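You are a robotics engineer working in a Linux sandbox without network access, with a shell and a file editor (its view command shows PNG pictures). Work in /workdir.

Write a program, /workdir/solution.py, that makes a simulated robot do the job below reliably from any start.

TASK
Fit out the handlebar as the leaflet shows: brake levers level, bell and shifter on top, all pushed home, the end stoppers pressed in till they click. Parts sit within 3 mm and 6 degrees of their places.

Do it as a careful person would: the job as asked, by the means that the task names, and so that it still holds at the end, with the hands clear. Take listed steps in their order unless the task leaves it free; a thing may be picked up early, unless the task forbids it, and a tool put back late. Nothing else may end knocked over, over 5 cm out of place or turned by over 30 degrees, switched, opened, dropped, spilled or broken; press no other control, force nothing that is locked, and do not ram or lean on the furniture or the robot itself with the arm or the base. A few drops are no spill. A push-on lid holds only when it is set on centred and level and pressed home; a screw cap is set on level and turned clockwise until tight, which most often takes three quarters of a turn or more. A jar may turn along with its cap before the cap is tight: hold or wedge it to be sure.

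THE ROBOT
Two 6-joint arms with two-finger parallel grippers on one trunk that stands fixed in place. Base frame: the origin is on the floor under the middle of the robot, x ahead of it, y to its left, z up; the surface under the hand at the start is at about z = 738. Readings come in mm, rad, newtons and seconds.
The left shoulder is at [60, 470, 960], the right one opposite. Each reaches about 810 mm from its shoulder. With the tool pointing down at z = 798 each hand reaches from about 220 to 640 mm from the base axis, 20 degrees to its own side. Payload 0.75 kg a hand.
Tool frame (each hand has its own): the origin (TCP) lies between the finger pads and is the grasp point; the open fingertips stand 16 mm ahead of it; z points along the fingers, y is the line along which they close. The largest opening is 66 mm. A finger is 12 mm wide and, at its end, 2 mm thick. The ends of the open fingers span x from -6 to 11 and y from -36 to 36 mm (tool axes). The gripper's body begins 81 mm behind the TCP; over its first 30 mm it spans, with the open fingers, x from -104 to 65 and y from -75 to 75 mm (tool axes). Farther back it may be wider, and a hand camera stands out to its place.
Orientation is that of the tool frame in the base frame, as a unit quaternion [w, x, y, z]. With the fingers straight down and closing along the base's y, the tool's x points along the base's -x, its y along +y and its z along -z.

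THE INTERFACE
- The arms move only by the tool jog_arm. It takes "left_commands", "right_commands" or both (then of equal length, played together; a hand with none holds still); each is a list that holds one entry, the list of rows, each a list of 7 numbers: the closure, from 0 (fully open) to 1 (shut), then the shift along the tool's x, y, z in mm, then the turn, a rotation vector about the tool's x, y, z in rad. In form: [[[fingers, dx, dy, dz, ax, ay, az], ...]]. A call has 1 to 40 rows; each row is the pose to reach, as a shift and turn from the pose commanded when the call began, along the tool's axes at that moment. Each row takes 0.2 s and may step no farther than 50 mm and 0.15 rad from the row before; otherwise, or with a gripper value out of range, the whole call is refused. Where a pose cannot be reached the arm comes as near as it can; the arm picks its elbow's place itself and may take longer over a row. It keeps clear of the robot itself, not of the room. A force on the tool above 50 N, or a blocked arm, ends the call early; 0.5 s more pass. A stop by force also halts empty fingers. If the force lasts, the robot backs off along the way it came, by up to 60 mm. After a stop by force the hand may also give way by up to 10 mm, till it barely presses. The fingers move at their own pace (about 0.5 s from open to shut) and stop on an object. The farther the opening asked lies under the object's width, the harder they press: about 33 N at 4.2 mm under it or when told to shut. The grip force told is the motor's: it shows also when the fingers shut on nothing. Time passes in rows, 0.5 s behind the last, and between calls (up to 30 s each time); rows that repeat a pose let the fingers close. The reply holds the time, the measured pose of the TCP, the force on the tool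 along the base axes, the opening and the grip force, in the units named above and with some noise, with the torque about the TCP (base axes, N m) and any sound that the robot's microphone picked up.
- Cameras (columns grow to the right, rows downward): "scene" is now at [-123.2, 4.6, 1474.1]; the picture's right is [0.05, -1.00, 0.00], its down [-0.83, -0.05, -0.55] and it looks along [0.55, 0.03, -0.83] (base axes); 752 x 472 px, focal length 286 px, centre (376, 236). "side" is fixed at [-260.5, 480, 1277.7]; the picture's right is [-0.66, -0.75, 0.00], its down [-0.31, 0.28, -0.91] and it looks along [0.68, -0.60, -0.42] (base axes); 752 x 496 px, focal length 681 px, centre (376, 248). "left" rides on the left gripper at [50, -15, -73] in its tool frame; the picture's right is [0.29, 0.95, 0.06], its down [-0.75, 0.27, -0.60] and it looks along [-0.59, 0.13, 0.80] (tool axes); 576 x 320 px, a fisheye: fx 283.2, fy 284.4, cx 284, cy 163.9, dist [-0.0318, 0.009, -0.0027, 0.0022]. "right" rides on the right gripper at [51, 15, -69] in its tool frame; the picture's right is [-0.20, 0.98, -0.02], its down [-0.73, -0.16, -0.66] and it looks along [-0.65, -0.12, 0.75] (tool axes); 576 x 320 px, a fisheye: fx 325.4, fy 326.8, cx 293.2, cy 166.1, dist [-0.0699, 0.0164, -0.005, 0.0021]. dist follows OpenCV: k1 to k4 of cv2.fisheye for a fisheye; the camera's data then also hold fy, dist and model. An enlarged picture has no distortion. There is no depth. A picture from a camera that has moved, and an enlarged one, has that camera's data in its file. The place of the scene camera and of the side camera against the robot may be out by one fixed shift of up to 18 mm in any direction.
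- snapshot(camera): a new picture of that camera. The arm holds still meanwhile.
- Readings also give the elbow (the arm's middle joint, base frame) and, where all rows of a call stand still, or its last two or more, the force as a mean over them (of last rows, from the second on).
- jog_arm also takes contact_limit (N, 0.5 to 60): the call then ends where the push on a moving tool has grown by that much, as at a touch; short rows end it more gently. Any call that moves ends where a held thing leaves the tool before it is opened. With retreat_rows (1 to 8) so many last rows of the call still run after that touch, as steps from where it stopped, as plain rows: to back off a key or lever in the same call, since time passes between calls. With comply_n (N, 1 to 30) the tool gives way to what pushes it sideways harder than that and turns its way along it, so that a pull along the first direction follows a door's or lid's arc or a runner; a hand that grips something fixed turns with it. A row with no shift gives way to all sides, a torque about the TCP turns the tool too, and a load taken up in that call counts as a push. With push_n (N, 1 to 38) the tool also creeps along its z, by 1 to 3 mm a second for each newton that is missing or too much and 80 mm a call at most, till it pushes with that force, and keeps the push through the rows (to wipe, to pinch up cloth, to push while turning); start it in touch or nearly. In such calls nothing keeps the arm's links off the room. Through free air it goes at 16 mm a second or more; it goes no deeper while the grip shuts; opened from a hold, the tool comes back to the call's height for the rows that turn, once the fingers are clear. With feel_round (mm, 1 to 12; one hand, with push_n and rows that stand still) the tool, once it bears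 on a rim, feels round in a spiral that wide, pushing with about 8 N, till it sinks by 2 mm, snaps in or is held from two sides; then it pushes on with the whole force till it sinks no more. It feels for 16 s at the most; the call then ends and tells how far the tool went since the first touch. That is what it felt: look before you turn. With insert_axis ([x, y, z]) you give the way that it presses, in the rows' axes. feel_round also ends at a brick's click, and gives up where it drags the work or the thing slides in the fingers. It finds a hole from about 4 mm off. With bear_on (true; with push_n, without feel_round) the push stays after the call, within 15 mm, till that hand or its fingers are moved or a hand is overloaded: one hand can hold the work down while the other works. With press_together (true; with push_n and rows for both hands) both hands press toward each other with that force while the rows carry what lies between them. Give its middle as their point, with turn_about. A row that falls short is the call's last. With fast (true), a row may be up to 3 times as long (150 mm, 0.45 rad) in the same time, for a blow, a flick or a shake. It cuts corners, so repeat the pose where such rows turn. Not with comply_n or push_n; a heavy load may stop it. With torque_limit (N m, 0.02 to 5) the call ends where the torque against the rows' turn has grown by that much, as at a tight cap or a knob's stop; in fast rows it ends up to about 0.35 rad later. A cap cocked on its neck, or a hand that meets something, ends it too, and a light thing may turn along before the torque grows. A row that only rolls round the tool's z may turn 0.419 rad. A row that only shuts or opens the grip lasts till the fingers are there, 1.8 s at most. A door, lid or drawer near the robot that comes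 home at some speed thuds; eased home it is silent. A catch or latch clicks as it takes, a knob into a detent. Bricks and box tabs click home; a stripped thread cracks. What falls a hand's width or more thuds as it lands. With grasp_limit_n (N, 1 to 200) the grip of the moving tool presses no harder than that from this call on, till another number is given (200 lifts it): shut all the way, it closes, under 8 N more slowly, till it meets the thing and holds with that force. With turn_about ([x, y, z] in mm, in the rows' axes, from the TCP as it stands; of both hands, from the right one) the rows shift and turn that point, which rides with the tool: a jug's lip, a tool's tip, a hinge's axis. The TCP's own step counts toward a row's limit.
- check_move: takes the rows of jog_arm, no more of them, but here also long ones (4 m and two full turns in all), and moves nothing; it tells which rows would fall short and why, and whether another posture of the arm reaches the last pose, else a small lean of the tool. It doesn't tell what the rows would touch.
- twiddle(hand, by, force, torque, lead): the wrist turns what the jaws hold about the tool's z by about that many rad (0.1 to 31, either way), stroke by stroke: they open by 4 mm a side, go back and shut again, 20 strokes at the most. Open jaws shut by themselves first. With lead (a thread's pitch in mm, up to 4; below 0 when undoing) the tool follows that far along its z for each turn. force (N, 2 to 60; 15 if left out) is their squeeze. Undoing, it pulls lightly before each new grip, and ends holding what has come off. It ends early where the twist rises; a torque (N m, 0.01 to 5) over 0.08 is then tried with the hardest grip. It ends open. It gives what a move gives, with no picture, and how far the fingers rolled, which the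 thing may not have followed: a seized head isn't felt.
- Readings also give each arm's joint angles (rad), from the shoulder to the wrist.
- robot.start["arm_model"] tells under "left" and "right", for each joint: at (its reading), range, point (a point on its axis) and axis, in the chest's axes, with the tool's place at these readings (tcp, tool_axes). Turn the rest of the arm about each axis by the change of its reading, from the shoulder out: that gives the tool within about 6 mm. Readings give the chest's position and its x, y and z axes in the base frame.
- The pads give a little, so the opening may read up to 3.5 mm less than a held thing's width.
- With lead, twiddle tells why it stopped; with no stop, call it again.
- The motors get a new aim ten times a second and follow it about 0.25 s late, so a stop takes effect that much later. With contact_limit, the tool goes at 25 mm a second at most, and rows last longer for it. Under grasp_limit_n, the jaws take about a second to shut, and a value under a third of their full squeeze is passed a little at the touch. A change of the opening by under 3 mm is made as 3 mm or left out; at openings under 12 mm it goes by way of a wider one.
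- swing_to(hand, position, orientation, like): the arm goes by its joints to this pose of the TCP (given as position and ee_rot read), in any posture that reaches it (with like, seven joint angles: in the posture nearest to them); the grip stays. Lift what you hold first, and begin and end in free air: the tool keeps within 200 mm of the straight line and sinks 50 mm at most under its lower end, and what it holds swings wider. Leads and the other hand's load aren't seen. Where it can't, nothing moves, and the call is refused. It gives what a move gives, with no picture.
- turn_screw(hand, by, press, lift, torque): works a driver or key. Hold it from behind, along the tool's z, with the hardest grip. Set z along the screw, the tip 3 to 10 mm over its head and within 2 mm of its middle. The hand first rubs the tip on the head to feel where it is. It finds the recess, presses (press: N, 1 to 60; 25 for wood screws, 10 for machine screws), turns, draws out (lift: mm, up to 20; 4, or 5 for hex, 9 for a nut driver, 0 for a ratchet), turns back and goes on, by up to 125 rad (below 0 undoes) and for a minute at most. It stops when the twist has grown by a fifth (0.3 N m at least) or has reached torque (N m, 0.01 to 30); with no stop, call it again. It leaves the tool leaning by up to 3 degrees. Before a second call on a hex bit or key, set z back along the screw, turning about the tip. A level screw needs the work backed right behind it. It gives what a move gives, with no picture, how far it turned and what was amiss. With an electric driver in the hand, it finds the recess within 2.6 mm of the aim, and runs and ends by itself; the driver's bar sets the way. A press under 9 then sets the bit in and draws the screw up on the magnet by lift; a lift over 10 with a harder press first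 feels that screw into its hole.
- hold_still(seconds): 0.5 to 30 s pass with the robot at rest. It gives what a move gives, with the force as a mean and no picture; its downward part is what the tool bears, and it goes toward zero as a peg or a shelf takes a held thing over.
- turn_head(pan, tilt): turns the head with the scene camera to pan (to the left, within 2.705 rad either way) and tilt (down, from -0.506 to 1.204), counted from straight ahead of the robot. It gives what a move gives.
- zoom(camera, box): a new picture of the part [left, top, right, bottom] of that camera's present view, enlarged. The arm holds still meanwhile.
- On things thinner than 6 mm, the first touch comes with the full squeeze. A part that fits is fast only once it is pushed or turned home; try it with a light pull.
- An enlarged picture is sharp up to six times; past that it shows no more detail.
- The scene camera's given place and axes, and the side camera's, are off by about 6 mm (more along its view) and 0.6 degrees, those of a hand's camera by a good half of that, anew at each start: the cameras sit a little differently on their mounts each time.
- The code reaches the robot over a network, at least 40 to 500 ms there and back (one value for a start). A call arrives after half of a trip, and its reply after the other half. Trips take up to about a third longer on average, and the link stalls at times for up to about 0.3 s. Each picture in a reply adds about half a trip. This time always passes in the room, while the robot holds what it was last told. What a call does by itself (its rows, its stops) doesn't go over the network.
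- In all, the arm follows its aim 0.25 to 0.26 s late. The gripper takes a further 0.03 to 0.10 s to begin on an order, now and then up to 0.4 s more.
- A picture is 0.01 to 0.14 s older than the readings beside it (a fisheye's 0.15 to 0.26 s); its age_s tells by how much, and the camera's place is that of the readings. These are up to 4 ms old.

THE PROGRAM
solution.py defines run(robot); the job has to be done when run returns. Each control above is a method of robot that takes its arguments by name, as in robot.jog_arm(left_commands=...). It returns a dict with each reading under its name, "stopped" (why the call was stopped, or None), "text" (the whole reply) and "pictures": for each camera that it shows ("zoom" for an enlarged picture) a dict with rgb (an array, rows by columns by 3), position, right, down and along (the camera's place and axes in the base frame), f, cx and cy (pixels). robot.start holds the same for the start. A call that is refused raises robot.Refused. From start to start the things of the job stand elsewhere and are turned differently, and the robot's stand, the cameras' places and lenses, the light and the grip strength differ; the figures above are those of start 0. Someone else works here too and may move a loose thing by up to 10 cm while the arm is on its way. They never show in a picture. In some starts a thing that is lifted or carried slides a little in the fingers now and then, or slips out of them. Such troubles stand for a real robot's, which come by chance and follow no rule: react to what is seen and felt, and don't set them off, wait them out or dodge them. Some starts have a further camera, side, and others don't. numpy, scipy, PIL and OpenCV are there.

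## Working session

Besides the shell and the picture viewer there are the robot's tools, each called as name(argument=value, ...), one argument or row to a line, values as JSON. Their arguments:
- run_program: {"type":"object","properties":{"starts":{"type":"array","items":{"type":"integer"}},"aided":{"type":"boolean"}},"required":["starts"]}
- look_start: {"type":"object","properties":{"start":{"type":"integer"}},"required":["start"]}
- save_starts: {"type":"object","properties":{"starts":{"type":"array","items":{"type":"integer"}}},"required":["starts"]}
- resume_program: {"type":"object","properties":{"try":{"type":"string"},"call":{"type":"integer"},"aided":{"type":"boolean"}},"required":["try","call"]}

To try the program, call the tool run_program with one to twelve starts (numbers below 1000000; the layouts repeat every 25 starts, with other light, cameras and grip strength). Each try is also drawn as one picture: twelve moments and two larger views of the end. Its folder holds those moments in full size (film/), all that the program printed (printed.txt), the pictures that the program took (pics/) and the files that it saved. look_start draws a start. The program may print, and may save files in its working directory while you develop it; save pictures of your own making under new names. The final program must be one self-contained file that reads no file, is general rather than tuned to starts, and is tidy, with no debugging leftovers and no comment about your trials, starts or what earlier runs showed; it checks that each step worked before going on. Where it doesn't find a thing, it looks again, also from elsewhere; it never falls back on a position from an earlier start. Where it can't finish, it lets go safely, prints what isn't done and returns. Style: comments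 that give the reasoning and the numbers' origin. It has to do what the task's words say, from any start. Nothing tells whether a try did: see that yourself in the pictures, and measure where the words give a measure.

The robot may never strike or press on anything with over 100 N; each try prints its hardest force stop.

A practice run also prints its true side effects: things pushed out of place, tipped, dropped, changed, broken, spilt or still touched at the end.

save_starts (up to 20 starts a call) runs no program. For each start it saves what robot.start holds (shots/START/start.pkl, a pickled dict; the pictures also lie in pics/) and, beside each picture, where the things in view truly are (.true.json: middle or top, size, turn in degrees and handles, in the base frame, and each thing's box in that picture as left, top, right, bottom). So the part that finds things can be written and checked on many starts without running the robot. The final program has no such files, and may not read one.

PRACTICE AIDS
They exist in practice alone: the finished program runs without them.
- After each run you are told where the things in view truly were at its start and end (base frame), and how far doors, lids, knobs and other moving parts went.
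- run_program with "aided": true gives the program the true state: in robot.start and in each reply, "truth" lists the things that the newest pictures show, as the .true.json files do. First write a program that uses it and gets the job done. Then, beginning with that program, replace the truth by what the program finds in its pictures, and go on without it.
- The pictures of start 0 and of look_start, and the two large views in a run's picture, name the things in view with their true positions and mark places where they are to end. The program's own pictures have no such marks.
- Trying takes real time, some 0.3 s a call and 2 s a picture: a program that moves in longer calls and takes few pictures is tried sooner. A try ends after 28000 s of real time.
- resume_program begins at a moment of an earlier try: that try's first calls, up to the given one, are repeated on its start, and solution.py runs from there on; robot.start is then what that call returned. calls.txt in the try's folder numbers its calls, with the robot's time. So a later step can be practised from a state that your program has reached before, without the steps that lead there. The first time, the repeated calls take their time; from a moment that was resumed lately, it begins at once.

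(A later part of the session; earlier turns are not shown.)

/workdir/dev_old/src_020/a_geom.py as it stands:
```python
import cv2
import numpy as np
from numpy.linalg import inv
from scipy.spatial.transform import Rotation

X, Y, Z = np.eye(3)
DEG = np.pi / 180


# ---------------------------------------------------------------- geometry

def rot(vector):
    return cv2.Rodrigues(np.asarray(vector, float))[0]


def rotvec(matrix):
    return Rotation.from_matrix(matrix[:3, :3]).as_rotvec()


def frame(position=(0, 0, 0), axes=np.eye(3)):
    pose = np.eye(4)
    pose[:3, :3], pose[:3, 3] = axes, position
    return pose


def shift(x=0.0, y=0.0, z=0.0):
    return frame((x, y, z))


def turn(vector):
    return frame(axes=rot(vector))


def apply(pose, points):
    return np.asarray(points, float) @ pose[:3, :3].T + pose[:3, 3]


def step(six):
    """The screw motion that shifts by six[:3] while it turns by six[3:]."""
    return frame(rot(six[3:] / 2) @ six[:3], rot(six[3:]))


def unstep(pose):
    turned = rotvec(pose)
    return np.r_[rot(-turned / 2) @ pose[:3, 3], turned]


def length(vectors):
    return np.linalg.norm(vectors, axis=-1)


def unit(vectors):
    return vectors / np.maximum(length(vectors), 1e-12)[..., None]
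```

```bash
cd /workdir && cat src/f_part.py
```

```text
# ------------------------------------------------------------------- parts

def sided(pose, side):
    """A pose on the left half, or its mirror image for side -1."""
    mirror = np.diag([1, side, 1, 1])
    return mirror @ pose @ mirror


def leaning(back, out=0.0, spin=0.0):
    """A left hand that points down with its camera outboard, spun, then leant outboard and back."""
    down = frame(axes=np.transpose([Y, X, -Z]))
    return turn(-back * DEG * Y) @ turn(-out * DEG * X) @ turn(spin * DEG * Z) @ down


def on_bar(side, y, back=0.0):
    return frame(BAR + side * y * Y) @ turn(-back * DEG * Y)


def roll(pose):
    """By how many degrees a pose is rolled back about the bar."""
    return np.arctan2(pose[2, 0], pose[0, 0]) / DEG


class Grasp:
    """The hand's pose in a part's frame, the width of what it pinches, and how far it opens before."""

    def __init__(self, pose, width, opening, cost=0.0):
        self.pose, self.width, self.opening, self.cost = pose, width, opening, cost
        self.off_axis = length(pose[[0, 2], 3]) > BAR_RADIUS


class Part:
    """A part of the kit. Its pose is in the board's frame, in the hand's or, on the bar, in the stand's.

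    front is how far it reaches inward from its origin, home the origin's final place along the bar.
    With the grasps it can be mounted; the handles serve only to lay it right.
    """

    def __init__(self, kind, side, skins, cradle, front, home, grasps, handles):
        self.kind, self.side, self.front, self.home = kind, side, front, home
        self.name = f"{'left' if side > 0 else 'right'} {kind}"
        self.skins = skins if side > 0 else mirrored(skins)
        self.shape = Shape(self.skins)
        self.centre = self.shape.cloud.mean(0)
        self.pose = self.cradle = sided(cradle, side)
        self.grasps, self.handles = ([Grasp(sided(g.pose, side), g.width, g.opening, g.cost) for g in some]
                                     for some in (grasps, handles))
        self.round = kind in ('collar', 'grip', 'stopper')
        self.latches = kind not in ('collar', 'grip')
        # The turns that leave it looking the same.
        self.twins = [turn(spin * DEG * Y) @ turn(flip * np.pi * Z)
                      for spin in range(0, 360 if self.round else 1, 10) for flip in range(2 - self.latches)]
        self.holder = self.grasp = None
        self.threaded = self.mounted = self.lost = self.sought = False
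        self.back = 0

    def place(self, arm):
        """The pose in the stand's frame, as far as that arm knows it."""
        if self.holder:
            return self.holder.hand() @ self.pose
        return self.pose if self.threaded else arm.board() @ self.pose

    def middle(self, arm):
        return apply(self.place(arm), self.centre)

    def leave(self, latched=False):
        """Notes that the hand no longer holds it."""
        arm = self.holder
        self.pose = self.on_axis(latched and self.home) if self.threaded else inv(arm.board()) @ self.place(arm)
        self.holder = None

    def seat(self):
        return on_bar(self.side, self.home)

    def hand_for(self, y):
        """Where the hand has to be for the held part to sit on the bar at y."""
        return on_bar(self.side, y, self.back) @ inv(self.pose)

    def along(self):
        return self.side * self.place(self.holder)[1, 3]

    def on_axis(self, y=None):
        """The held part's pose once the bar has drawn it onto its axis, at y if that is known.

        Pinched off the axis, it pivots between the fingers; within some 6 mm of it, it just shifts.
        """
        place, pinch = self.place(self.holder), self.holder.hand()[:3, 3]
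        was, now = (pinch - place[:3, 3]) * [1, 0, 1], (pinch - BAR) * [1, 0, 1]
        pivot = 0 if self.round else np.cross(now, was)[1] / (was @ now + 6 ** 2)
        return on_bar(self.side, y or self.along(), roll(place) + pivot / DEG)

    def may_hang(self, place):
        return length((place[:3, 3] - BAR)[[0, 2]]) < 5 and self.home - 3 < abs(place[1, 3]) < BAR_END + self.front

    def askew(self):
        return 0 if self.round else abs(roll(self.on_axis() if self.holder else self.pose))

    def grounded(self, pose, x, y):
        """That pose, shifted so that the part's middle is over x, y and its lowest point on the ground."""
        middle = apply(pose, self.centre)
        lowest = apply(pose, self.shape.points)[:, 2].min()
        return shift(x - middle[0], y - middle[1], ground(np.array([x, y])) - lowest) @ pose

    def lying(self, x, y):
        """All ways in which it may lie or lean there: a lever face up or down, other parts anyhow."""
        if self.kind == 'lever':
            tilts = [turn(pitch * DEG * Y) @ turn((face + cant) * DEG * X)
                     for face, cant, pitch in product((0, 180), (-16, 0, 16), (-5, 12, 28))]
        else:
            tilts = [turn(cant * X) @ turn(spin * Y) for cant in np.radians(np.linspace(-90, 90, 9))
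                     for spin in np.linspace(0, 2 * np.pi, 1 if self.round else 1 + int(14 * np.cos(cant)), False)]
        # It is raised by half of what a cradle would raise it.
        return [shift(z=5) @ self.grounded(turn(yaw * DEG * Z) @ tilt, x, y)
                for tilt in tilts for yaw in range(0, 360, 8 if self.shape.radius > 55 else 20)]


def leaflet_order():
    def across(y, depth, opening, *leans):
        """Across a ring, with the fingertips depth past its axis."""
        return [Grasp(shift(y=y) @ leaning(back, out) @ shift(z=depth), 32, opening) for back, out in leans]

    def over_top(height, width, opening):
        """On the dome or dial, closing along the bar, so that a finger pushes it and not friction."""
        return [Grasp(shift(z=height) @ turn(-spin * DEG * Z) @ leaning(back, 0, 90) @ shift(z=7), width, opening)
                for spin, back in ((0, 30), (0, 40), (15, 40), (15, 48), (15, 55))]

    def all_round(body, width, stride=15):
        """From every side across a body that is round about its z; deep grasps hold better."""
        return [Grasp(body @ turn(spin * DEG * Z) @ turn(lean * DEG * Y) @ shift(z=depth), width, width + 12, cost)
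                for spin in range(0, 360, stride) for lean in np.arange(0, 360, 7.5)
                for depth, cost in ((6, 0), (2.5, 0.25))]

    hoop = turn(np.pi / 2 * X)
    # Across its ring, a lever slides in the fingers at 0.4 times their squeeze. The grasp between
    # ring and hinge pushes harder, but it has only 2 mm of room and takes 6 cm more reach.
    by_body = Grasp(shift(28, 0, 3) @ leaning(40, 0, 90), 18.5, 32, 1.5)
    lever = (lever_skins(), frame((-36.7, 165.6, 30.3), rot(np.radians([18.5, 22.5, 0]))), 9, 94.2,
             across(2, 4, 38, (50, 0), (50, 10), (50, -8), (50, 20)) + [by_body],
             all_round(hoop, 32) + all_round(shift(23), 19, 180))
    bell = (bell_skins(), shift(-45, 70, 21.7), 8, 111.2, over_top(26.5, 45, 62),
            all_round(shift(z=27), 45) + all_round(hoop, 32))
    shifter = (shifter_skins(), shift(-45, 70, 21.7), 8, 111.2, over_top(27.5, 34.5, 50),
               all_round(shift(z=26), 34.5) + all_round(hoop, 32))
    collar = ([ring(9.85)], shift(-120, 120, 26.6), 5, 124.7, across(8, 8, 46, (0, 31)), all_round(hoop, 32))
    grip = (grip_skins(), shift(-120, 225, 26.6), 54, 183.3, across(-10, 8, 48, (0, 10), (0, 0)), all_round(hoop, 32))
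    stopper = (stopper_skins(), shift(-120, 49, 26.5), 18, 238.1, across(8, 7, 46, (0, 25)),
               all_round(shift(y=3.5) @ hoop, 32) + all_round(shift(y=-10) @ hoop, 17.5))
    return [Part(kind, side, *figures) for kind, figures, sides in (
        ('lever', lever, (1, -1)), ('bell', bell, (1,)), ('shifter', shifter, (-1,)),
        ('collar', collar, (1, -1)), ('grip', grip, (1, -1)), ('stopper', stopper, (1, -1))) for side in sides]
```

```bash
cd /workdir && cat src/e_arm.py
```

```text
# -------------------------------------------------------------------- arms

JOINTS = [0, 1, 3, 4, 5, 6]             # the readings' third joint is a dummy
JOINT_AXES = (Z, Y, Y, Z, Y, Z)
FINGERTIPS = shift(1.9, 0, 16)          # the point between the fingers' ends, from the TCP
WIDEST = 66.0
TRUNK_EDGE = (160, 870)                 # x and z; check_move keeps the wrist's axis up to 72 mm from it
# What stands between an arm's readings and the hand's true place in the kit. REST is whatever
# the others leave unexplained, about half a millimetre; it holds only near where it was seen.
ZEROS, SAG, MOUNT, KIT, SLID, REST, SIZE = (*(slice(k, k + 6) for k in range(0, 36, 6)), 36)
STATES = SIZE + 1
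REST_SCATTER = scatter_of(0.5, 0.2)
STIFFNESS = np.array([155, 265, 227, 72, 80, 15]) * 1e3


class Trouble(Exception):
    """A step that did not work."""


class Link:
    """Calls the robot's controls and listens: a catch snaps as it takes and pops as it lets go."""

    def __init__(self, robot):
        self.robot = robot
        self.snapped = self.thudded = False

    def ask(self, control, **arguments):
        try:
            reply = getattr(self.robot, control)(**arguments)
        except self.robot.Refused as refusal:
            raise Trouble(f'the robot refused: {refusal}') from refusal
        for sound in re.findall(r'\w+', ' '.join(re.findall(r'heard:(.*)', reply['text']))):
            self.snapped = sound in ('snap', 'click') or self.snapped and sound != 'pop'
            self.thudded |= sound == 'thud'
        return reply


def picture_pose(picture):
    axes = np.transpose([picture['right'], picture['down'], picture['along']])
    return frame(picture['position'], Rotation.from_matrix(axes).as_matrix())


def scaled(pose, factor):
    return frame(pose[:3, 3] * factor, pose[:3, :3])


def blend(first, second, share):
    turned = first[:3, :3] @ rot(share * rotvec(inv(first) @ second))
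    return frame(first[:3, 3] + share * (second[:3, 3] - first[:3, 3]), turned)


class Arm:
    """One arm, steered by where its fingertips truly are in the kit's frame.

    Two things are learnt as it works: from its camera, how the true pose differs from the
    readings; from the readings, how far each joint stays behind its command.
    """

    def __init__(self, link, name, side):
        self.link, self.name, self.side = link, name, side
        start = link.robot.start
        model = start['arm_model'][name]
        points = np.array(model['point'] + [model['tcp']])[[1, 3, 5, 7]]
        self.shoulder = points[0] + start['chest position']
        self.links = length(np.diff(points, axis=0))
        self.read(start)
        self.aim, self.opening = self.q, WIDEST
        senses = np.sign(np.sum(self.chain(self.q)[1][3:].T * np.array(model['axis'])[JOINTS], 1))
        travel = np.array(model['range'])[JOINTS].T - np.array(model['at'])[JOINTS]
        self.low, self.high = np.sort(self.q + senses * travel, axis=0)
        self.lens = start['pictures'][name]
        self.bracket = inv(self.reading) @ picture_pose(self.lens)
        self.begin(np.eye(4))

    def begin(self, kit):
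        """Forgets all it has learnt, and starts from a rough pose of the kit in the base frame."""
        self.kit = kit
        self.errors = np.zeros(STATES)
        self.errors[SAG], self.errors[SIZE] = [0, 0, 0.003, 0.004, 0, 0], 0.96
        self.doubt = np.diag(np.r_[0.015, 0.015, 0.02, 0.05, 0.04, 0.06, 0, 0.0015, 0.002, 0.004, 0.006, 0,
                                   3.5, 3.5, 3.5, 0.007, 0.007, 0.007, 18, 18, 18, 0.004, 0.004, 0.015,
                                   np.zeros(6), np.sqrt(np.diag(REST_SCATTER)), 0.03] ** 2)
        # A joint comes to rest droop plus or minus play (rad) short of its command.
        self.lags = np.array([[0, -25, -6, 0, 0, 0], [3, 20, 5, 4, 4, 5.5]]).T / 1e3
        self.lag_doubt = np.array([np.diag([0.005, 0.25 * play]) ** 2 for play in self.lags[:, 1]])

    # Kinematics. Joint angles count from an arm that points straight up.

    def chain(self, q):
        """The TCP's pose in the base frame, and its Jacobian."""
        pose, places, axes = frame(self.shoulder), [], []
        upper, fore, hand = self.links
        for angle, axis, link in zip(q, JOINT_AXES, (0, upper, fore, 0, hand, 0)):
            places.append(pose[:3, 3])
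            axes.append(pose[:3, :3] @ axis)
            pose = pose @ turn(angle * axis) @ shift(z=link)
        return pose, np.c_[np.cross(axes, pose[:3, 3] - places), axes].T

    def angles(self, pose):
        """The joint angles for a pose of the TCP; beyond its reach the elbow is straight."""
        upper, fore, hand = self.links
        wrist = apply(pose, -hand * Z) - self.shoulder
        bend = np.arccos(np.clip((wrist @ wrist - upper ** 2 - fore ** 2) / (2 * upper * fore), -1, 1))
        lean = np.arccos(unit(wrist)[2]) - np.arctan2(fore * np.sin(bend), upper + fore * np.cos(bend))
        heading = np.arctan2(wrist[1], wrist[0])
        rest = rot(-(lean + bend) * Y) @ rot(-heading * Z) @ pose[:3, :3]
        return np.array([heading, lean, bend, np.arctan2(rest[1, 2], rest[0, 2]),
                         np.arccos(np.clip(rest[2, 2], -1, 1)), np.arctan2(rest[2, 1], -rest[2, 0])])

    def bending(self, q, errors):
        """True less read angles: wrong zeros, and sag by the lever of the hand's weight."""
        pose, jacobian = self.chain(q)
        levers = (jacobian[:3].T + np.cross(jacobian[3:].T, -130 * pose[:3, 2]))[:, 2] / -100
        return errors[ZEROS] + errors[SAG] * levers

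    def place(self, on_tool, q, errors):
        tool = self.chain(q + self.bending(q, errors))[0] @ step(errors[REST])
        return step(errors[SLID]) @ scaled(inv(self.kit @ step(errors[KIT])) @ tool @ on_tool, 1 / errors[SIZE])

    def board(self):
        return step(self.errors[SLID])

    def hand(self, q=None):
        return self.place(FINGERTIPS, self.q if q is None else q, self.errors)

    def camera(self, errors=None):
        errors = self.errors if errors is None else errors
        return self.place(self.bracket @ step(errors[MOUNT]), self.q, errors)

    def solve(self, hand):
        """The readings at which the hand truly has this pose."""
        tips = self.kit @ step(self.errors[KIT]) @ scaled(inv(self.board()) @ hand, self.errors[SIZE])
        q = self.angles(tips @ inv(step(self.errors[REST]) @ FINGERTIPS))
        return q - self.bending(q, self.errors)

    def ease(self, hand):
        """1 for a pose well clear of joint stops, a straight elbow or wrist and the trunk, 0 at any of them."""
        q = self.solve(hand)
        stops = min((q - self.low).min(), (self.high - q).min())
        wrist = apply(self.chain(q)[0], np.outer(range(-220, -70, 20), Z))
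        room = length(np.maximum(wrist[:, [0, 2]] - TRUNK_EDGE, 0)).min() - 72
        return min(1, q[2] / 0.9, q[4] / 0.5, stops / 0.15, room / 20)

    def hits(self, hand, points, width, opening):
        """Whether the hand meets the ground or any of these points, as it shuts from opening to width."""
        tool = scaled(hand, self.errors[SIZE]) @ inv(FINGERTIPS)
        corners = apply(tool, [(x, way * (y + opening / 2), z) for z, *xs, _, y in HAND for x in xs for way in (1, -1)])
        if (corners[:, 2] < ground(corners)).any():
            return True
        x, y, z = apply(inv(tool), points * self.errors[SIZE]).T
        x0, x1, y0, y1 = (np.interp(z, HAND[:, 0], bounds) for bounds in HAND.T[1:])
        return ((z < HAND[-1, 0]) & (x > x0) & (x < x1) & (abs(y) > y0 + width / 2) & (abs(y) < y1 + opening / 2)).any()

    # Moving.

    def read(self, reply):
        w, *xyz = reply[self.name + '_ee_rot']
        self.reading = frame(reply[self.name + '_position'], Rotation.from_quat([*xyz, w]).as_matrix())
        self.q = self.angles(self.reading)
        self.width = reply[self.name + '_grip_width']
        self.reply = reply

    def follow(self, reply):
        before = self.reading
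        self.read(reply)
        moved = unstep(inv(before) @ self.reading)
        fading = np.ones(STATES)
        fading[REST] = kept = np.exp(-length(moved[:3]) / 150 - length(moved[3:]) / 0.6)
        self.errors *= fading
        self.doubt *= np.outer(fading, fading)
        self.doubt[REST, REST] += (1 - kept ** 2) * REST_SCATTER

    def swing(self, pose):
        """Goes through free air to a pose of the TCP in the base frame, which also resets the command."""
        x, y, z, w = Rotation.from_matrix(pose[:3, :3]).as_quat().tolist()
        self.follow(self.link.ask('swing_to', hand=self.name, position=pose[:3, 3].tolist(), orientation=[w, x, y, z]))
        self.aim = self.angles(pose)

    def lag_terms(self, q, ways):
        """The shoulder's droop and friction grow with the reach; the other joints' stay."""
        load = np.ones(6)
        load[1] = length((self.chain(q)[0][:3, 3] - self.shoulder)[:2]) / 500
        return np.c_[load, load * np.clip(ways / 0.001, -1, 1)]

    def send(self, aims, **options):
        """Plays joint commands as rows."""
        fine = [self.aim]
        for aim in aims:
            last = fine[-1]
            hop = unstep(inv(self.chain(last)[0]) @ self.chain(aim)[0])
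            count = 1 + int(max(length(hop[:3]) / 44, length(hop[3:]) / 0.13, abs(aim - last).max() / 0.2))
            fine += list(np.linspace(last, aim, count + 1)[1:])
        for first in range(1, len(fine), 40):
            batch = fine[first:first + 40]
            moves = [inv(self.chain(self.aim)[0]) @ self.chain(aim)[0] for aim in batch]
            rows = [np.r_[1 - self.opening / WIDEST, move[:3, 3], rotvec(move)].tolist() for move in moves]
            self.follow(self.link.ask('jog_arm', **{self.name + '_commands': [rows]}, **options))
            self.aim = batch[-1]
            if self.reply['stopped']:
                # Till the next swing, the command is known only roughly.
                self.aim = self.q + self.lag(self.q, self.aim - self.q)
                raise Trouble(self.reply['stopped'])

    def lag(self, q, ways):
        return np.sum(self.lag_terms(q, ways) * self.lags, 1)

    def play(self, path, free=True):
        """Leads the joints through a list of postures, each command ahead by that joint's lag.

        In free air the miss at the end corrects the lags.
        """
        aims, last = [], self.q
        for q in path:
            terms, lag = self.lag_terms(q, q - last), self.lag(q, q - last)
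            aims += [q + lag] if aims else [last + lag, q + lag]
            last = q
        self.send(aims + 2 * aims[-1:])
        if (free or self.miss(self.hand(last)) < 3.5) and self.ease(self.hand(last)) > 0.25:
            for joint in np.flatnonzero(abs(terms[:, 1]) >= terms[:, 0]):
                doubt = self.lag_doubt[joint] + np.diag([0.0012, 0.0002]) ** 2
                gain = doubt @ terms[joint] / (terms[joint] @ doubt @ terms[joint] + 0.0025 ** 2)
                self.lags[joint] += gain * np.clip(last[joint] - self.q[joint], -0.02, 0.02)
                self.lag_doubt[joint] = doubt - np.outer(gain, terms[joint] @ doubt)

    def bear(self, hand, force):
        """Presses with a force (N) at a pose, by winding the joints' springs up past their friction.

        Tells whether the robot let it: in a stretched arm, friction can double the reading that stops it.
        """
        q = self.solve(hand)
        ways = self.solve(frame(unit(force)) @ hand) - q
        slopes = self.chain(q)[1][:3]
        aim = q + self.lag(q, ways) + slopes.T @ unit(slopes @ ways) * length(force) / STIFFNESS
        with suppress(Trouble):
            self.send([*np.linspace(self.aim, aim, 4)[1:], aim, aim])
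        return not self.reply['stopped']

    def line(self, start, goal, stride):
        hop = unstep(inv(start) @ goal)
        count = 1 + int(max(length(hop[:3]) / stride, length(hop[3:]) / 0.1))
        return [self.solve(blend(start, goal, (k + 1) / count)) for k in range(count)]

    def move(self, goal, stride=15, **how):
        self.play(self.line(self.hand(), goal, stride), **how)

    def travel(self, *goals):
        """Long moves: the fingertips go straight, and the wrist turns joint by joint, never flipping."""
        path, start = [self.q], self.hand()
        for goal in goals:
            first, last = path[-1], self.solve(goal)
            count = 1 + int(max(length((goal - start)[:3, 3]) / 35, abs(last - first).max() / 0.1))
            for share in np.arange(1, count + 1) / count:
                turned = self.hand(first + share * (last - first))[:3, :3]
                path.append(self.solve(frame(blend(start, goal, share)[:3, 3], turned)))
            start = goal
        self.play(path[1:])

    def miss(self, goal):
        return length((self.hand() - goal)[:3, 3])

    def settle(self, goal, within=0.7, **how):
        for _ in range(4):
            if self.miss(goal) > within:
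                self.move(goal, **how)

    def fingers(self, opening, **options):
        self.opening = opening
        self.send([self.aim] * 3, **options)

    # Seeing.

    def finger_screens(self):
        """The fingers and their poses in the camera's frame, shrunk or grown to the kit's measure."""
        tool = np.diag([1 / self.errors[SIZE]] * 3 + [1]) @ inv(self.bracket @ step(self.errors[MOUNT]))
        return [(finger, tool @ shift(y=way * self.width / 2)) for way, finger in FINGERS.items()]

    def view(self, target, angle):
        """A picture that reaches angle (rad) to all sides of a point in the kit."""
        x, y, z = apply(inv(self.camera()), target)
        bent = self.lens['f'] * np.arctan2(np.hypot(x, y), z) / max(np.hypot(x, y), 1e-6)
        size = np.array(self.lens['rgb'].shape[1::-1])
        half = np.minimum(self.lens['f'] * angle, size / 2)
        middle = np.clip([self.lens['cx'] + bent * x, self.lens['cy'] + bent * y], half, size - half)
        box = np.r_[middle - half, middle + half].round().tolist()
        return View(self.link.ask('zoom', camera=self.name, box=box)['pictures']['zoom'])

    def learn(self, view, shape, expected, screens=(), slid=0):
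        """Fits a shape whose pose in the camera is expected(errors), and corrects the errors by it.

        slid is a guess (mm) at how far the stand has slid since it was last seen.
        """
        def slopes(errors):
            back = inv(expected(errors))
            return np.transpose([unstep(back @ expected(errors + nudge)) * 1e4 for nudge in np.eye(STATES) / 1e4])

        def trial(mm):
            widened = self.doubt.copy()
            widened[SLID, SLID] += scatter_of((mm, mm, 0), (0, 0, mm / 4))
            return best_fit(view, shape, expected(self.errors), slope @ widened @ slope.T + floor, screens), widened

        slope, floor = slopes(self.errors), scatter_of(0.05, 0.02)
        found, doubt = trial(slid)
        if slid and found.score < GOOD_FIT:
            # It may have slid farther; but a wider search gains some ten points by chance alone.
            far, widened = trial(8)
            if far.score > FAIR_FIT and far.merit > max(found.merit, 0) + 16:
                found, doubt = far, widened
        if found.score < POOR_FIT:
            return False
        change = np.zeros(STATES)
        for _ in range(3):
            gain = doubt @ slope.T @ inv(slope @ doubt @ slope.T + floor)
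            change = gain @ (unstep(inv(expected(self.errors + change)) @ found.pose) + slope @ change)
            remains = np.eye(STATES) - gain @ slope
            slope = slopes(self.errors + change)
        self.errors += change
        self.doubt = remains @ doubt @ remains.T + gain @ (found.scatter + floor) @ gain.T
        return True

    def learn_place(self, view, shape, screens, slid=0):
        return self.learn(view, shape, lambda errors: inv(self.camera(errors)), screens, slid)

    def learn_bracket(self, view):
        """The open fingers in the picture tell how the camera truly sits on the hand."""
        tip = [skin[1:] + self.width / 2 * Y for skin in finger_skins(FINGER_TIP)]
        return self.learn(view, Shape(tip + mirrored(tip)), lambda errors: inv(self.bracket @ step(errors[MOUNT])))
```

```bash
cd /workdir && cat src/a_geom.py src/b_mesh.py src/c_kit.py
```

```text
import re
from contextlib import suppress
from itertools import product

import cv2
import numpy as np
from numpy.linalg import inv
from scipy.spatial import cKDTree
from scipy.spatial.transform import Rotation

X, Y, Z = np.eye(3)
DEG = np.pi / 180


# ---------------------------------------------------------------- geometry

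def rot(vector):
    return cv2.Rodrigues(np.asarray(vector, float))[0]


def rotvec(matrix):
    return Rotation.from_matrix(matrix[:3, :3]).as_rotvec()


def frame(position=(0, 0, 0), axes=np.eye(3)):
    pose = np.eye(4)
    pose[:3, :3], pose[:3, 3] = axes, position
    return pose


def shift(x=0.0, y=0.0, z=0.0):
    return frame((x, y, z))


def turn(vector):
    return frame(axes=rot(vector))


def apply(pose, points):
    return np.asarray(points, float) @ pose[:3, :3].T + pose[:3, 3]


def step(six):
    """The screw motion that shifts by six[:3] while it turns by six[3:]."""
    return frame(rot(six[3:] / 2) @ six[:3], rot(six[3:]))


def unstep(pose):
    turned = rotvec(pose)
    return np.r_[rot(-turned / 2) @ pose[:3, 3], turned]


def length(vectors):
    return np.linalg.norm(vectors, axis=-1)


def unit(vectors):
    return vectors / np.maximum(length(vectors), 1e-12)[..., None]


# ------------------------------------------------------------------ shapes
# A skin is a grid of points, rings by corners, closed round each ring.

def lathe(centre, axis, profile, corners=40):
    """Skin of a turned body; the profile runs (place along the axis, radius) up its outside."""
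    axis = unit(np.asarray(axis, float))
    across = unit(np.cross(axis, X if abs(axis[0]) < 0.9 else Z))
    angle = np.arange(corners) * 2 * np.pi / corners
    spokes = np.outer(np.cos(angle), across) + np.outer(np.sin(angle), np.cross(axis, across))
    return np.array([centre + along * axis + radius * spokes for along, radius in profile])


def rod(centre, axis, start, end, radius, corners=24):
    return lathe(centre, axis, [(start, 0), (start, radius), (end, radius), (end, 0)], corners)


def block(low, high, rounding):
    """Skin of a box with rounded edges: a ball whose eight octants are drawn apart."""
    low, high = np.add(low, rounding), np.subtract(high, rounding)
    quarter = np.linspace(0, np.pi / 2, 5)
    posts = [(high[0], high[1]), (low[0], high[1]), (low[0], low[1]), (high[0], low[1])]
    rings = [[(x + rounding * np.cos(up) * np.cos(a + k * np.pi / 2),
               y + rounding * np.cos(up) * np.sin(a + k * np.pi / 2), z + rounding * np.sin(up))
              for k, (x, y) in enumerate(posts) for a in quarter]
             for z, ups in ((low[2], quarter - np.pi / 2), (high[2], quarter)) for up in ups]
    return capped(rings)


def capped(rings):
    rings = np.asarray(rings, float)
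    ends = np.broadcast_to(rings[[0, -1]].mean(1, keepdims=True), (2,) + rings.shape[1:])
    return np.concatenate([ends[:1], rings, ends[1:]])


def blade(path, half_width, half_height):
    """Skin of an oval rod bent along a path in the x-y plane."""
    path = np.c_[path, np.zeros(len(path))]
    runs = unit(np.diff(path, axis=0))
    ways = unit(np.r_[runs[:1], runs] + np.r_[runs, runs[-1:]])
    angle = np.arange(20) * np.pi / 10
    return capped([point + np.outer(np.cos(angle), half_width * np.cross(Z, way))
                   + np.outer(np.sin(angle), half_height * Z) for point, way in zip(path, ways)])


def mirrored(skins):
    return [skin[:, ::-1] * [1, -1, 1] for skin in skins]


def strewn(quads):
    """Points all over these faces, one to 5 square mm."""
    area = np.cumsum(length(np.cross(quads[:, 2] - quads[:, 0], quads[:, 3] - quads[:, 1])) / 2)
    a, b, c, d = quads[np.searchsorted(area, np.arange(0, area[-1], 5))].transpose(1, 0, 2)
    u, v = np.random.default_rng(0).random((2, len(a), 1))
    return (1 - v) * (a + u * (b - a)) + v * (d + u * (c - d))


class Shape:
    """Skins joined into one rigid thing, with what is needed to draw its outline from anywhere."""

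    def __init__(self, skins):
        points, quads, edges, sides, owner = [], [], [], [], []
        for number, skin in enumerate(skins):
            rings, corners = skin.shape[:2]
            at = sum(map(len, points)) + np.arange(rings * corners).reshape(rings, corners)
            face = sum(map(len, quads)) + np.arange((rings - 1) * corners).reshape(-1, corners)
            onward = np.roll(at, -1, 1)
            points.append(skin.reshape(-1, 3))
            quads.append(np.stack([at[:-1], onward[:-1], onward[1:], at[1:]], -1).reshape(-1, 4))
            for ends, faces in (((at[1:-1], onward[1:-1]), (face[:-1], face[1:])),
                                ((at[:-1], at[1:]), (np.roll(face, 1, 1), face))):
                edges.append(np.stack(ends, -1).reshape(-1, 2))
                sides.append(np.stack(faces, -1).reshape(-1, 2))
                owner.append(np.full(len(edges[-1]), number))
        self.points, self.quads = np.concatenate(points), np.concatenate(quads)
        self.middle = (self.points.min(0) + self.points.max(0)) / 2
        self.radius = length(self.points - self.middle).max()
        corner = self.points[self.quads]
        self.normals = unit(np.cross(corner[:, 2] - corner[:, 0], corner[:, 3] - corner[:, 1]))
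        self.levels = np.sum(self.normals * corner.mean(1), 1)
        self.cloud = strewn(corner)
        edges, sides = np.concatenate(edges), np.concatenate(sides)
        real = (length(self.normals[sides]).min(1) > 0.5) & (
            length(np.diff(self.points[edges], axis=1)[:, 0]) > 1e-3)
        self.edges, self.sides, self.owner = edges[real], sides[real], np.concatenate(owner)[real]
        # A fold of over 35 degrees shows as a step in the shading.
        self.sharp = np.prod(self.normals[self.sides], axis=1).sum(1) < np.cos(35 * DEG)

    def facing(self, pose):
        """Which faces are turned to the camera; pose is the shape's in the camera's frame."""
        return self.normals @ inv(pose)[:3, 3] > self.levels + 1e-9

    def hides(self, pose, points, slack):
        """Which of these points (camera frame) lie more than slack behind the shape."""
        hidden = np.zeros(len(points), bool)
        near = np.flatnonzero(length(np.cross(unit(points), apply(pose, self.middle))) < 1.1 * self.radius)
        if not len(near):
            return hidden
        points, front = points[near], self.facing(pose)
        corner = apply(pose, self.points)[self.quads[front]]
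        normal = self.normals[front] @ pose[:3, :3].T
        ahead = corner[..., 2].min(1) > 1
        flat = corner[..., :2] / np.maximum(corner[..., 2:], 1)
        low = np.where(ahead[:, None], flat.min(1), -np.inf).astype(np.float32)
        high = np.where(ahead[:, None], flat.max(1), np.inf).astype(np.float32)
        u, v = (points[:, :2] / points[:, 2:]).astype(np.float32).T[..., None]
        ray, face = np.nonzero((u > low[:, 0]) & (u < high[:, 0]) & (v > low[:, 1]) & (v < high[:, 1]))
        walls = np.cross(corner, np.roll(corner, -1, 1))
        inside = (np.einsum('nkj,nj->nk', walls[face], points[ray]) <= 1e-9).all(1)
        ray, face = ray[inside], face[inside]
        reach = np.sum(normal * corner.mean(1), 1)[face] / np.minimum(
            np.sum(normal[face] * unit(points[ray]), 1), -1e-9)
        hidden[near[ray[reach < length(points[ray]) - slack]]] = True
        return hidden



# The kit, measured in pictures. It comes a few percent larger or smaller as a whole, so it is
# given in its own millimetres, in which the board is 310 by 620. The kit's frame lies in the
# middle of the board's top, x away from the robot, y to the left. A part's frame lies in the
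# middle of its ring (the stopper's under its head), turned as it sits on the bar's left half.

ORIGIN = np.zeros(3)
BAR = np.array([95.3, 0, 125.8])
BAR_END, BAR_SHOULDER, BAR_RADIUS = 238.4, 85.1, 11.1


def ring(width):
    half = [(0, 11.42), (1 - width / 2, 11.42), (-width / 2, 12.4), (-width / 2, 15.45)]
    return lathe(ORIGIN, Y, half + [(-along, radius) for along, radius in half[::-1]])


def stand_skins():
    tube = [(22, 15.9), (44, 15.9), (BAR_SHOULDER, 13.25), (BAR_SHOULDER, BAR_RADIUS), (150, BAR_RADIUS),
            (200, BAR_RADIUS), (BAR_END - 1.35, BAR_RADIUS), (BAR_END, 10.3), (BAR_END, 9.25), (150, 9.25)]
    post = [(14.4, 22), (29.7, 22), (29.7, 14.3), (105.8, 14.3), (105.8, 19.4), (145, 19.4), (145, 16),
            (149.2, 16), (149.2, 0)]
    return [block((10, -119.7, 0), (140, 119.7, 14.4), 1.5), lathe(40.1 * X, Z, post),
            block((52, -14, 111.8), (83, 14, 139.8), 3), rod(BAR, Y, -22, 22, 20.5, 40),
            lathe(BAR, Y, tube), lathe(BAR, -Y, tube)]


def cradle_skins():
    """The blocks on the board in which the parts lie ready."""
    rails = [(-120, 10, 181, 269, 15), (-120, 10, 112, 127, 15), (-120, 10, 50, 57, 15), (-120, 6, 35, 46, 20),
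             (-40, 10, 160, 177, 15)]
    left = [block((x + offset, y0, 0), (x + offset + 4, y1, top), 0.2)
            for x, gap, y0, y1, top in rails for offset in (-gap - 4, gap)]
    left += [block((-59, 58, 0), (-30, 82, 5), 0.2), block((13, 231, 0), (28, 249, 20), 0.2)]
    return left + mirrored(left)


def ground(points):
    """The height of the board, or beside it of the table, under each point."""
    return np.where((abs(points[..., :2]) < (155, 310)).all(-1), 0, -12.4)


def lever_skins():
    return [ring(17.9), block((13.5, -8.5, -7.8), (49.5, 8.5, 7.8), 2),
            block((30.5, 5.6, -7.7), (53.6, 21.7, 7.7), 3),
            lathe(41 * X, Y, [(-30, 0), (-30, 5), (-21, 5), (-21, 3), (-8.5, 3)], 20),
            blade([(44, 18.6), (60.2, 33.9), (60, 86.5), (68.8, 104.6)], 2.5, 6)]


def footed_ring():
    return [ring(15.8), block((-11, -8.4, -22), (11, 8.4, -13.5), 1)]


def bell_skins():
    dome = [(20.9, 0), (20.9, 22.45), (27.6, 22.45), (35.6, 19.3), (41.3, 10.8), (44.1, 3), (44.1, 0)]
    return footed_ring() + [lathe(ORIGIN, Z, dome), block((-31, -4, 17), (-8, 4, 20.5), 1)]


def shifter_skins():
    dial = [(19.1, 0), (19.1, 17), (32.4, 17), (33.45, 16.55), (33.9, 15.5), (33.9, 0)]
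    return footed_ring() + [lathe(ORIGIN, Z, dial), block((-39.9, -5.9, 23.3), (-12, 5.9, 30.8), 2.5)]


def grip_skins():
    half = [(0, 11.6), (-54.1, 11.6), (-54.1, 15.2), (-51.9, 15.6), (-17, 15.6)]
    return [lathe(ORIGIN, Y, half + [(-along, radius) for along, radius in half[::-1]])]


def stopper_skins():
    barbs = [(crest + along, radius) for crest in (-15, -10, -5) for along, radius in ((0, 8.8), (2.5, 8.45))]
    head = [(0, 8.45), (0, 15.5), (7.05, 15.5), (9.6, 9.3), (9.7, 0)]
    return [lathe(ORIGIN, Y, [(-18, 0), (-18, 7.35)] + barbs + head)]


def finger_skins(sections):
    """One shut finger in true mm and tool axes, from sections (z, x from, x to, y from, y to)."""
    return [capped([[(x1, y1, z), (x0, y1, z), (x0, y0, z), (x1, y0, z)] for z, x0, x1, y0, y1 in sections])]


BOARD = block((-155, -310, -0.6), (155, 310, 0), 0.25)
CRADLES = Shape(cradle_skins())
FINGER_TIP = [(-26, -17.8, 14.9, 3.95, 20), (16, -3.2, 7, 0, 0.1)]
FINGER_ROOT = [(-81, -24, 20, 8, 28), (-56, -29, 26, 6.5, 27), (-44, -25, 28, 5.4, 26), (-35, -21.5, 26, 4.6, 25),
               (-30, -19.7, 17.5, 4.1, 23)]
FINGERS = {1: Shape(finger_skins(FINGER_ROOT + FINGER_TIP)),
           -1: Shape(mirrored(finger_skins(FINGER_ROOT + FINGER_TIP)))}
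# The room that the whole hand takes, in the same terms: body, camera, fingers.
HAND = np.array([(-78, -110, 72, -99, 60), (-77, -30, 72, -99, 30), (-57, -30, 72, -99, 30), (-56, -29, 27, 6, 26),
                 (-26, -17, 14, 4, 20), (14.5, -2.5, 6.3, 0, 0)])
```

```bash
cd /workdir && cat src/d_fit.py; cat mk.sh ev.sh s.sh pr.sh; cat dev/t5.py dev/t6.py
```

```text
# ------------------------------------------------------- fitting to pictures

GOOD_FIT, FAIR_FIT, POOR_FIT = 0.62, 0.5, 0.38


class View:
    """An enlarged, and so undistorted, picture with its colour gradients."""

    def __init__(self, picture, scale=1.0):
        self.picture = picture
        self.rgb = cv2.resize(picture['rgb'], None, fx=scale, fy=scale, interpolation=cv2.INTER_AREA)
        self.f = scale * picture['f']
        self.centre = scale * np.array([picture['cx'], picture['cy']]) - 0.5
        self.size = np.array(self.rgb.shape[1::-1])
        # The root evens out the contrast of edges in dark and in bright parts.
        self.tone = cv2.GaussianBlur(16 * np.sqrt(self.rgb.astype(np.float32) + 8), (0, 0), 0.9)
        self.slopes = [cv2.Sobel(self.tone, cv2.CV_32F, 1 - k, k, scale=1 / 8) for k in (0, 1)]

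    def project(self, points):
        return self.centre + self.f * points[..., :2] / np.maximum(points[..., 2:], 1e-3)

    def shows(self, pixels, margin=3):
        return ((pixels > margin) & (pixels < self.size - 1 - margin)).all(-1)

    def contrast(self, pixels, normals):
        """Strength of an edge that runs square to each normal, at its row of pixels."""
        nu, nv = normals.T.astype(np.float32)[..., None, None]
        tangents = normals[:, None, ::-1] * [-1, 1]
        du, dv = (sum(cv2.remap(slope, (pixels + k * tangents).astype(np.float32), None, cv2.INTER_LINEAR)
                      for k in (-1.5, 0, 1.5)) / 3 for slope in self.slopes)
        return np.maximum(length(du * nu + dv * nv) - 1.5 * length(dv * nu - du * nv), 0)


class Outline:
    """Evenly spaced points on those edges of a shape that a view should show."""

    def __init__(self, view, shape, pose, screens=(), spacing=5.0):
        self.view = view
        front = shape.facing(pose)[shape.sides]
        rim = front[:, 0] != front[:, 1]
        chosen = np.flatnonzero(rim | (shape.sharp & front[:, 0]))
        ends = apply(pose, shape.points)[shape.edges[chosen]]
        span = view.f * length(np.diff(unit(ends), axis=1)[:, 0]) / spacing
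        total = np.cumsum(span)
        marks = np.arange(0.5, total[-1])
        index = np.searchsorted(total, marks)
        share = 1 - (total[index] - marks) / span[index]
        edge = chosen[index]
        first, second = shape.points[shape.edges[edge]].transpose(1, 0, 2)
        points = first + share[:, None] * (second - first)
        seen = apply(pose, points)
        keep = np.flatnonzero((seen[:, 2] > 10) & view.shows(view.project(seen)))
        keep = keep[~shape.hides(pose, seen[keep], 0.4)]
        for screen, place in screens:
            keep = keep[~screen.hides(place, seen[keep], 0.4)]
        self.edge, self.share, self.points = edge[keep], share[keep], points[keep]
        self.rim, self.owner = rim[self.edge], shape.owner[self.edge]
        # The plane through the lens and an edge gives the edge's normal in the picture.
        plane = np.cross(seen[keep], (second - first)[keep] @ pose[:3, :3].T)
        outward = shape.normals[shape.sides[self.edge]].sum(1) @ pose[:3, :3].T
        self.normals = unit(plane[:, :2] * np.where(np.sum(plane * outward, 1) < 0, -1, 1)[:, None])
        self.pixels = view.project(seen[keep])
        self.weight = np.where(self.rim, 1.0, 0.5)

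    def stands_out(self):
        """Whether the colour changes across most of the rim by more than it does across wood grain."""
        inner, outer = (cv2.remap(self.view.tone, (self.pixels + k * self.normals)[None].astype(np.float32), None,
                                  cv2.INTER_LINEAR)[0] for k in (-3, 3))
        return np.sum(self.rim & (length(inner - outer) > 17)) > 0.72 * self.rim.sum()

    def search(self, reach):
        """Notes, along each point's normal, the strongest few edges within reach pixels."""
        steps = np.arange(-reach - 1, reach + 2.0)
        strength = self.view.contrast(self.pixels[:, None] + steps[:, None] * self.normals[:, None],
                                      self.normals)
        before, here, after = strength[:, :-2], strength[:, 1:-1], strength[:, 2:]
        peak = np.where((here > before) & (here >= after), here, 0)
        place = steps[1:-1] + 0.5 * (after - before) / np.maximum(2 * here - before - after, 1e-6)
        best = np.argsort(-peak, axis=1)[:, :4]
        peak = np.take_along_axis(peak, best, 1)
        self.offsets = np.where(peak > 0, np.take_along_axis(place, best, 1), 1e3)
        # Grain gives slopes of about 1; a real edge has several times that.
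        self.belief = peak ** 2 / (peak ** 2 + 2.5 ** 2) * np.sqrt(peak / (peak[:, :1] + 1e-6))

    def match(self, pose, blur):
        """Each point's miss in pixels, and the trust in it."""
        moved = np.sum((self.view.project(apply(pose, self.points)) - self.pixels) * self.normals, 1)
        misses = self.offsets - moved[:, None]
        odds = self.belief * np.exp(-0.5 * np.minimum((misses / blur) ** 2, 60))
        return np.sum(odds * misses, 1) / (odds.sum(1) + 1e-12), odds.max(1)

    def slopes(self, pose):
        """By how many pixels a step of the pose moves each point along its normal."""
        seen = apply(pose, self.points)
        pull = np.c_[self.normals, -np.sum(self.normals * seen[:, :2], 1) / seen[:, 2]]
        pull = (pull * (self.view.f / seen[:, 2:])) @ pose[:3, :3]
        return np.c_[pull, np.cross(self.points, pull)]


class Fit:
    """A fitted pose, its scatter, and the share and number of outline points that lie on edges."""

    def __init__(self, pose, scatter, score=0.0, count=0):
        self.pose, self.scatter, self.score, self.count = pose, scatter, score, count
        # By chance alone up to a third of the points lie on edges. Going by the count beyond that, and
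        # not by the share, a fit gains nothing by hiding a faint part of the shape.
        self.merit = count * (1 - 0.33 / max(score, 0.01))


def scatter_of(mm, degrees):
    """Covariance of a pose that is unsure by so much along and about its three axes."""
    return np.diag(np.r_[np.ones(3) * mm, np.ones(3) * degrees * DEG] ** 2)


def fit(view, shape, prior, scatter, screens=(), start=None, blurs=(6, 3, 1.5, 1)):
    """Moves a shape (poses in the camera's frame) till its outline lies on the view's edges.

    scatter tells how far it may be off the prior. Edges attract from blur pixels away, less at
    each stage; screens are other shapes, with their poses, that may hide some of it.
    """
    pose = prior if start is None else start
    stiffness = inv(scatter)
    for blur in blurs:
        outline = Outline(view, shape, pose, screens, 4 + blur)
        if len(outline.points) < 8:
            return Fit(prior, scatter)
        outline.search(int(2.5 * blur + 2))
        for _ in range(7):
            (miss, trust), slope = outline.match(pose, blur), outline.slopes(pose)
            # Neighbouring points err alike, so each counts for a quarter of a measurement.
            weighted = slope.T * (outline.weight * trust / (trust + 0.2) / (2 * blur) ** 2)
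            information = weighted @ slope + stiffness
            pull = weighted @ miss + stiffness @ unstep(inv(pose) @ prior)
            pose = pose @ step(np.linalg.solve(information, pull))
    return Fit(pose, inv(information), np.average(trust, weights=outline.weight), outline.weight @ trust)


def best_fit(view, shape, prior, scatter, screens=()):
    """The best of several fits, the more the less sure the prior is: one may catch wrong edges."""
    outline = Outline(view, shape, prior, screens, 10)
    if len(outline.points) < 8:
        return Fit(prior, scatter)
    slope = outline.slopes(prior)
    tries = int(min(2 + np.mean(np.sum(slope @ scatter * slope, 1)) / 15, 24))
    draws = np.random.default_rng(0).normal(size=(tries, 6)) @ np.linalg.cholesky(scatter).T
    best = fit(view, shape, prior, scatter, screens, prior, (4, 2))
    for draw in draws:
        best = max(best, fit(view, shape, prior, scatter, screens, prior @ step(draw), (10, 5, 2)), key=merit)
    # A round body fits at any angle, so the best fit is also tried turned.
    for draw in draws[:12]:
        best = max(best, fit(view, shape, prior, scatter, screens, best.pose @ turn(1.5 * draw[3:]), (6, 2)), key=merit)
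    return fit(view, shape, prior, scatter, screens, best.pose, (2, 1.3, 1))


def merit(found):
    return found.merit


def sweep(view, camera, shape, poses, reach, most=4):
    """Shifts each pose over a level grid, reach mm each way, and gives the likeliest places."""
    found = []
    for pose in poses:
        seen = inv(camera) @ pose
        outline = Outline(view, shape, seen, (), 2.5)
        if len(outline.points) < 8:
            continue
        some = slice(None, None, 1 + len(outline.points) // 200)
        steps = np.arange(-reach, reach, 1.5 * length(seen[:3, 3]) / view.f)
        shifts = np.stack(np.meshgrid(steps, steps, 0), -1).reshape(-1, 3)
        pixels = view.project(apply(seen, outline.points[some])[:, None] + shifts @ camera[:3, :3])
        strength = view.contrast(pixels, outline.normals[some])
        votes = np.average(strength / (strength + 4), 0, outline.weight[some])
        found.append(((votes.max() - 0.2) * np.sqrt(outline.weight.sum()), frame(shifts[votes.argmax()]) @ pose))
    return [pose for _, pose in sorted(found, key=lambda vote: -vote[0])[:most]]


def recognise(view, camera, shape, poses, screens):
    """The best fit within 33 mm of these poses; the sweep is made where the shape is 45 pixels across."""
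    seen = apply(inv(camera) @ poses[0], shape.middle)
    coarse = View(view.picture, min(1, 22 / min(shape.radius, 50) * length(seen) / view.f))
    guesses = [inv(camera) @ guess for guess in sweep(coarse, camera, shape, poses, 33, 50)]
    blur = 1.5 * view.f / coarse.f
    rough = [fit(view, shape, guess, scatter_of(6, 12), screens, None, (blur, blur / 2, 1.5)) for guess in guesses]
    fine = [best_fit(view, shape, found.pose, scatter_of(3, 8), screens) for found in sorted(rough, key=merit)[-4:]]
    return max((found for found in fine if found.score and Outline(view, shape, found.pose, screens).stands_out()),
               key=merit, default=Fit(np.eye(4), np.eye(6)))


def blots(view, camera, known):
    """Where, about 15 mm over the board, something small that is not known is darker than the wood."""
    def square(mm):
        return np.ones((int(mm * view.f / length(camera[:3, 3])) | 1,) * 2)

    dark = 1 - ((view.rgb + 20.0) / (cv2.morphologyEx(view.rgb, cv2.MORPH_CLOSE, square(55)) + 20.0)).min(2)
    explained = np.zeros(dark.shape, np.uint8)
    pixels = view.project(apply(inv(camera), known))
    columns, rows = pixels[view.shows(pixels)].round().astype(int).T
    explained[rows, columns] = 1
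    dark = np.clip(4 * dark - 1.2, 0, 1) * (1 - cv2.dilate(explained, square(9)))
    # What is thinner than a collar is a cradle's shadow or an edge.
    dark = cv2.morphologyEx(dark, cv2.MORPH_OPEN, square(4))
    dark = cv2.GaussianBlur(dark, square(70).shape, 0)
    rows, columns = np.nonzero((dark == cv2.dilate(dark, square(40))) & (dark > 0.2))
    rays = np.c_[np.c_[columns, rows] - view.centre, np.full(len(rows), view.f)] @ camera[:3, :3].T
    return camera[:3, 3] + rays * (15 - camera[2, 3]) / np.minimum(rays[:, 2:], -1)
#!/bin/bash
cd /workdir; cat src/[a-h]*.py dev/harness.py dev/$1.py > solution.py; python -m py_compile solution.py
#!/bin/bash
# events of runs
for d in /workdir/runs/$1*; do echo "== $(basename $d): $(grep -h ">>\|TROUBLE\|TEXT" $d/trace.txt | grep -v ">> fit_out\|stops so far\|>> plan_place\|>> clear" | sed "s/TEXT jog_arm None \['heard: \([a-z]*\)'\]/\1/; s/>> mount //; s/>> //; s/left /l./g; s/right /r./g; s/TEXT jog_arm stopped in row [0-9]* //" | cut -c1-${2:-50} | tr '\n' ';')"; done
#!/bin/bash
# short trace of one arm: s.sh run from to l|r
o=r; [ "$4" = r ] && o=l
/workdir/t.sh $1 $2 $3 | grep -v " $o bear\| $o move\| $o travel\|CHECKP" | sed 's/ chi .*//; s/ w 66.*//' | cut -c1-112 | awk '{k=$1 $2 $3} /fit/ && k==p {printf " /%s",$4; next} {p=k; printf "\n%s",$0}'; echo
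#!/bin/bash
# presses of one arm: pr.sh run from to l|r
/workdir/t.sh $1 $2 $3 | grep " $4 bear\| $4 move\|PART\|TEXT\|TROUB" | sed 's/ err .* P / P /; s/ axis.*roll/ roll/; s/PART [a-z]* [a-z]*/part/; s/ [lr] bear//; s/ w .*//' | cut -c1-70 | awk '/part/{printf "  |%s",$0;next}{printf "\n%s",$0}'; echo
def main(rb): real_run(rb)
def main(rb):
    job=resumed(rb);job.calibrated=True
    for p in [p for p in job.parts if not p.mounted][:int(open('/workdir/dev/n.txt').read())]:
        job.fit_out(p);print(p.name,p.mounted,N[0])
        if not p.mounted: break
```

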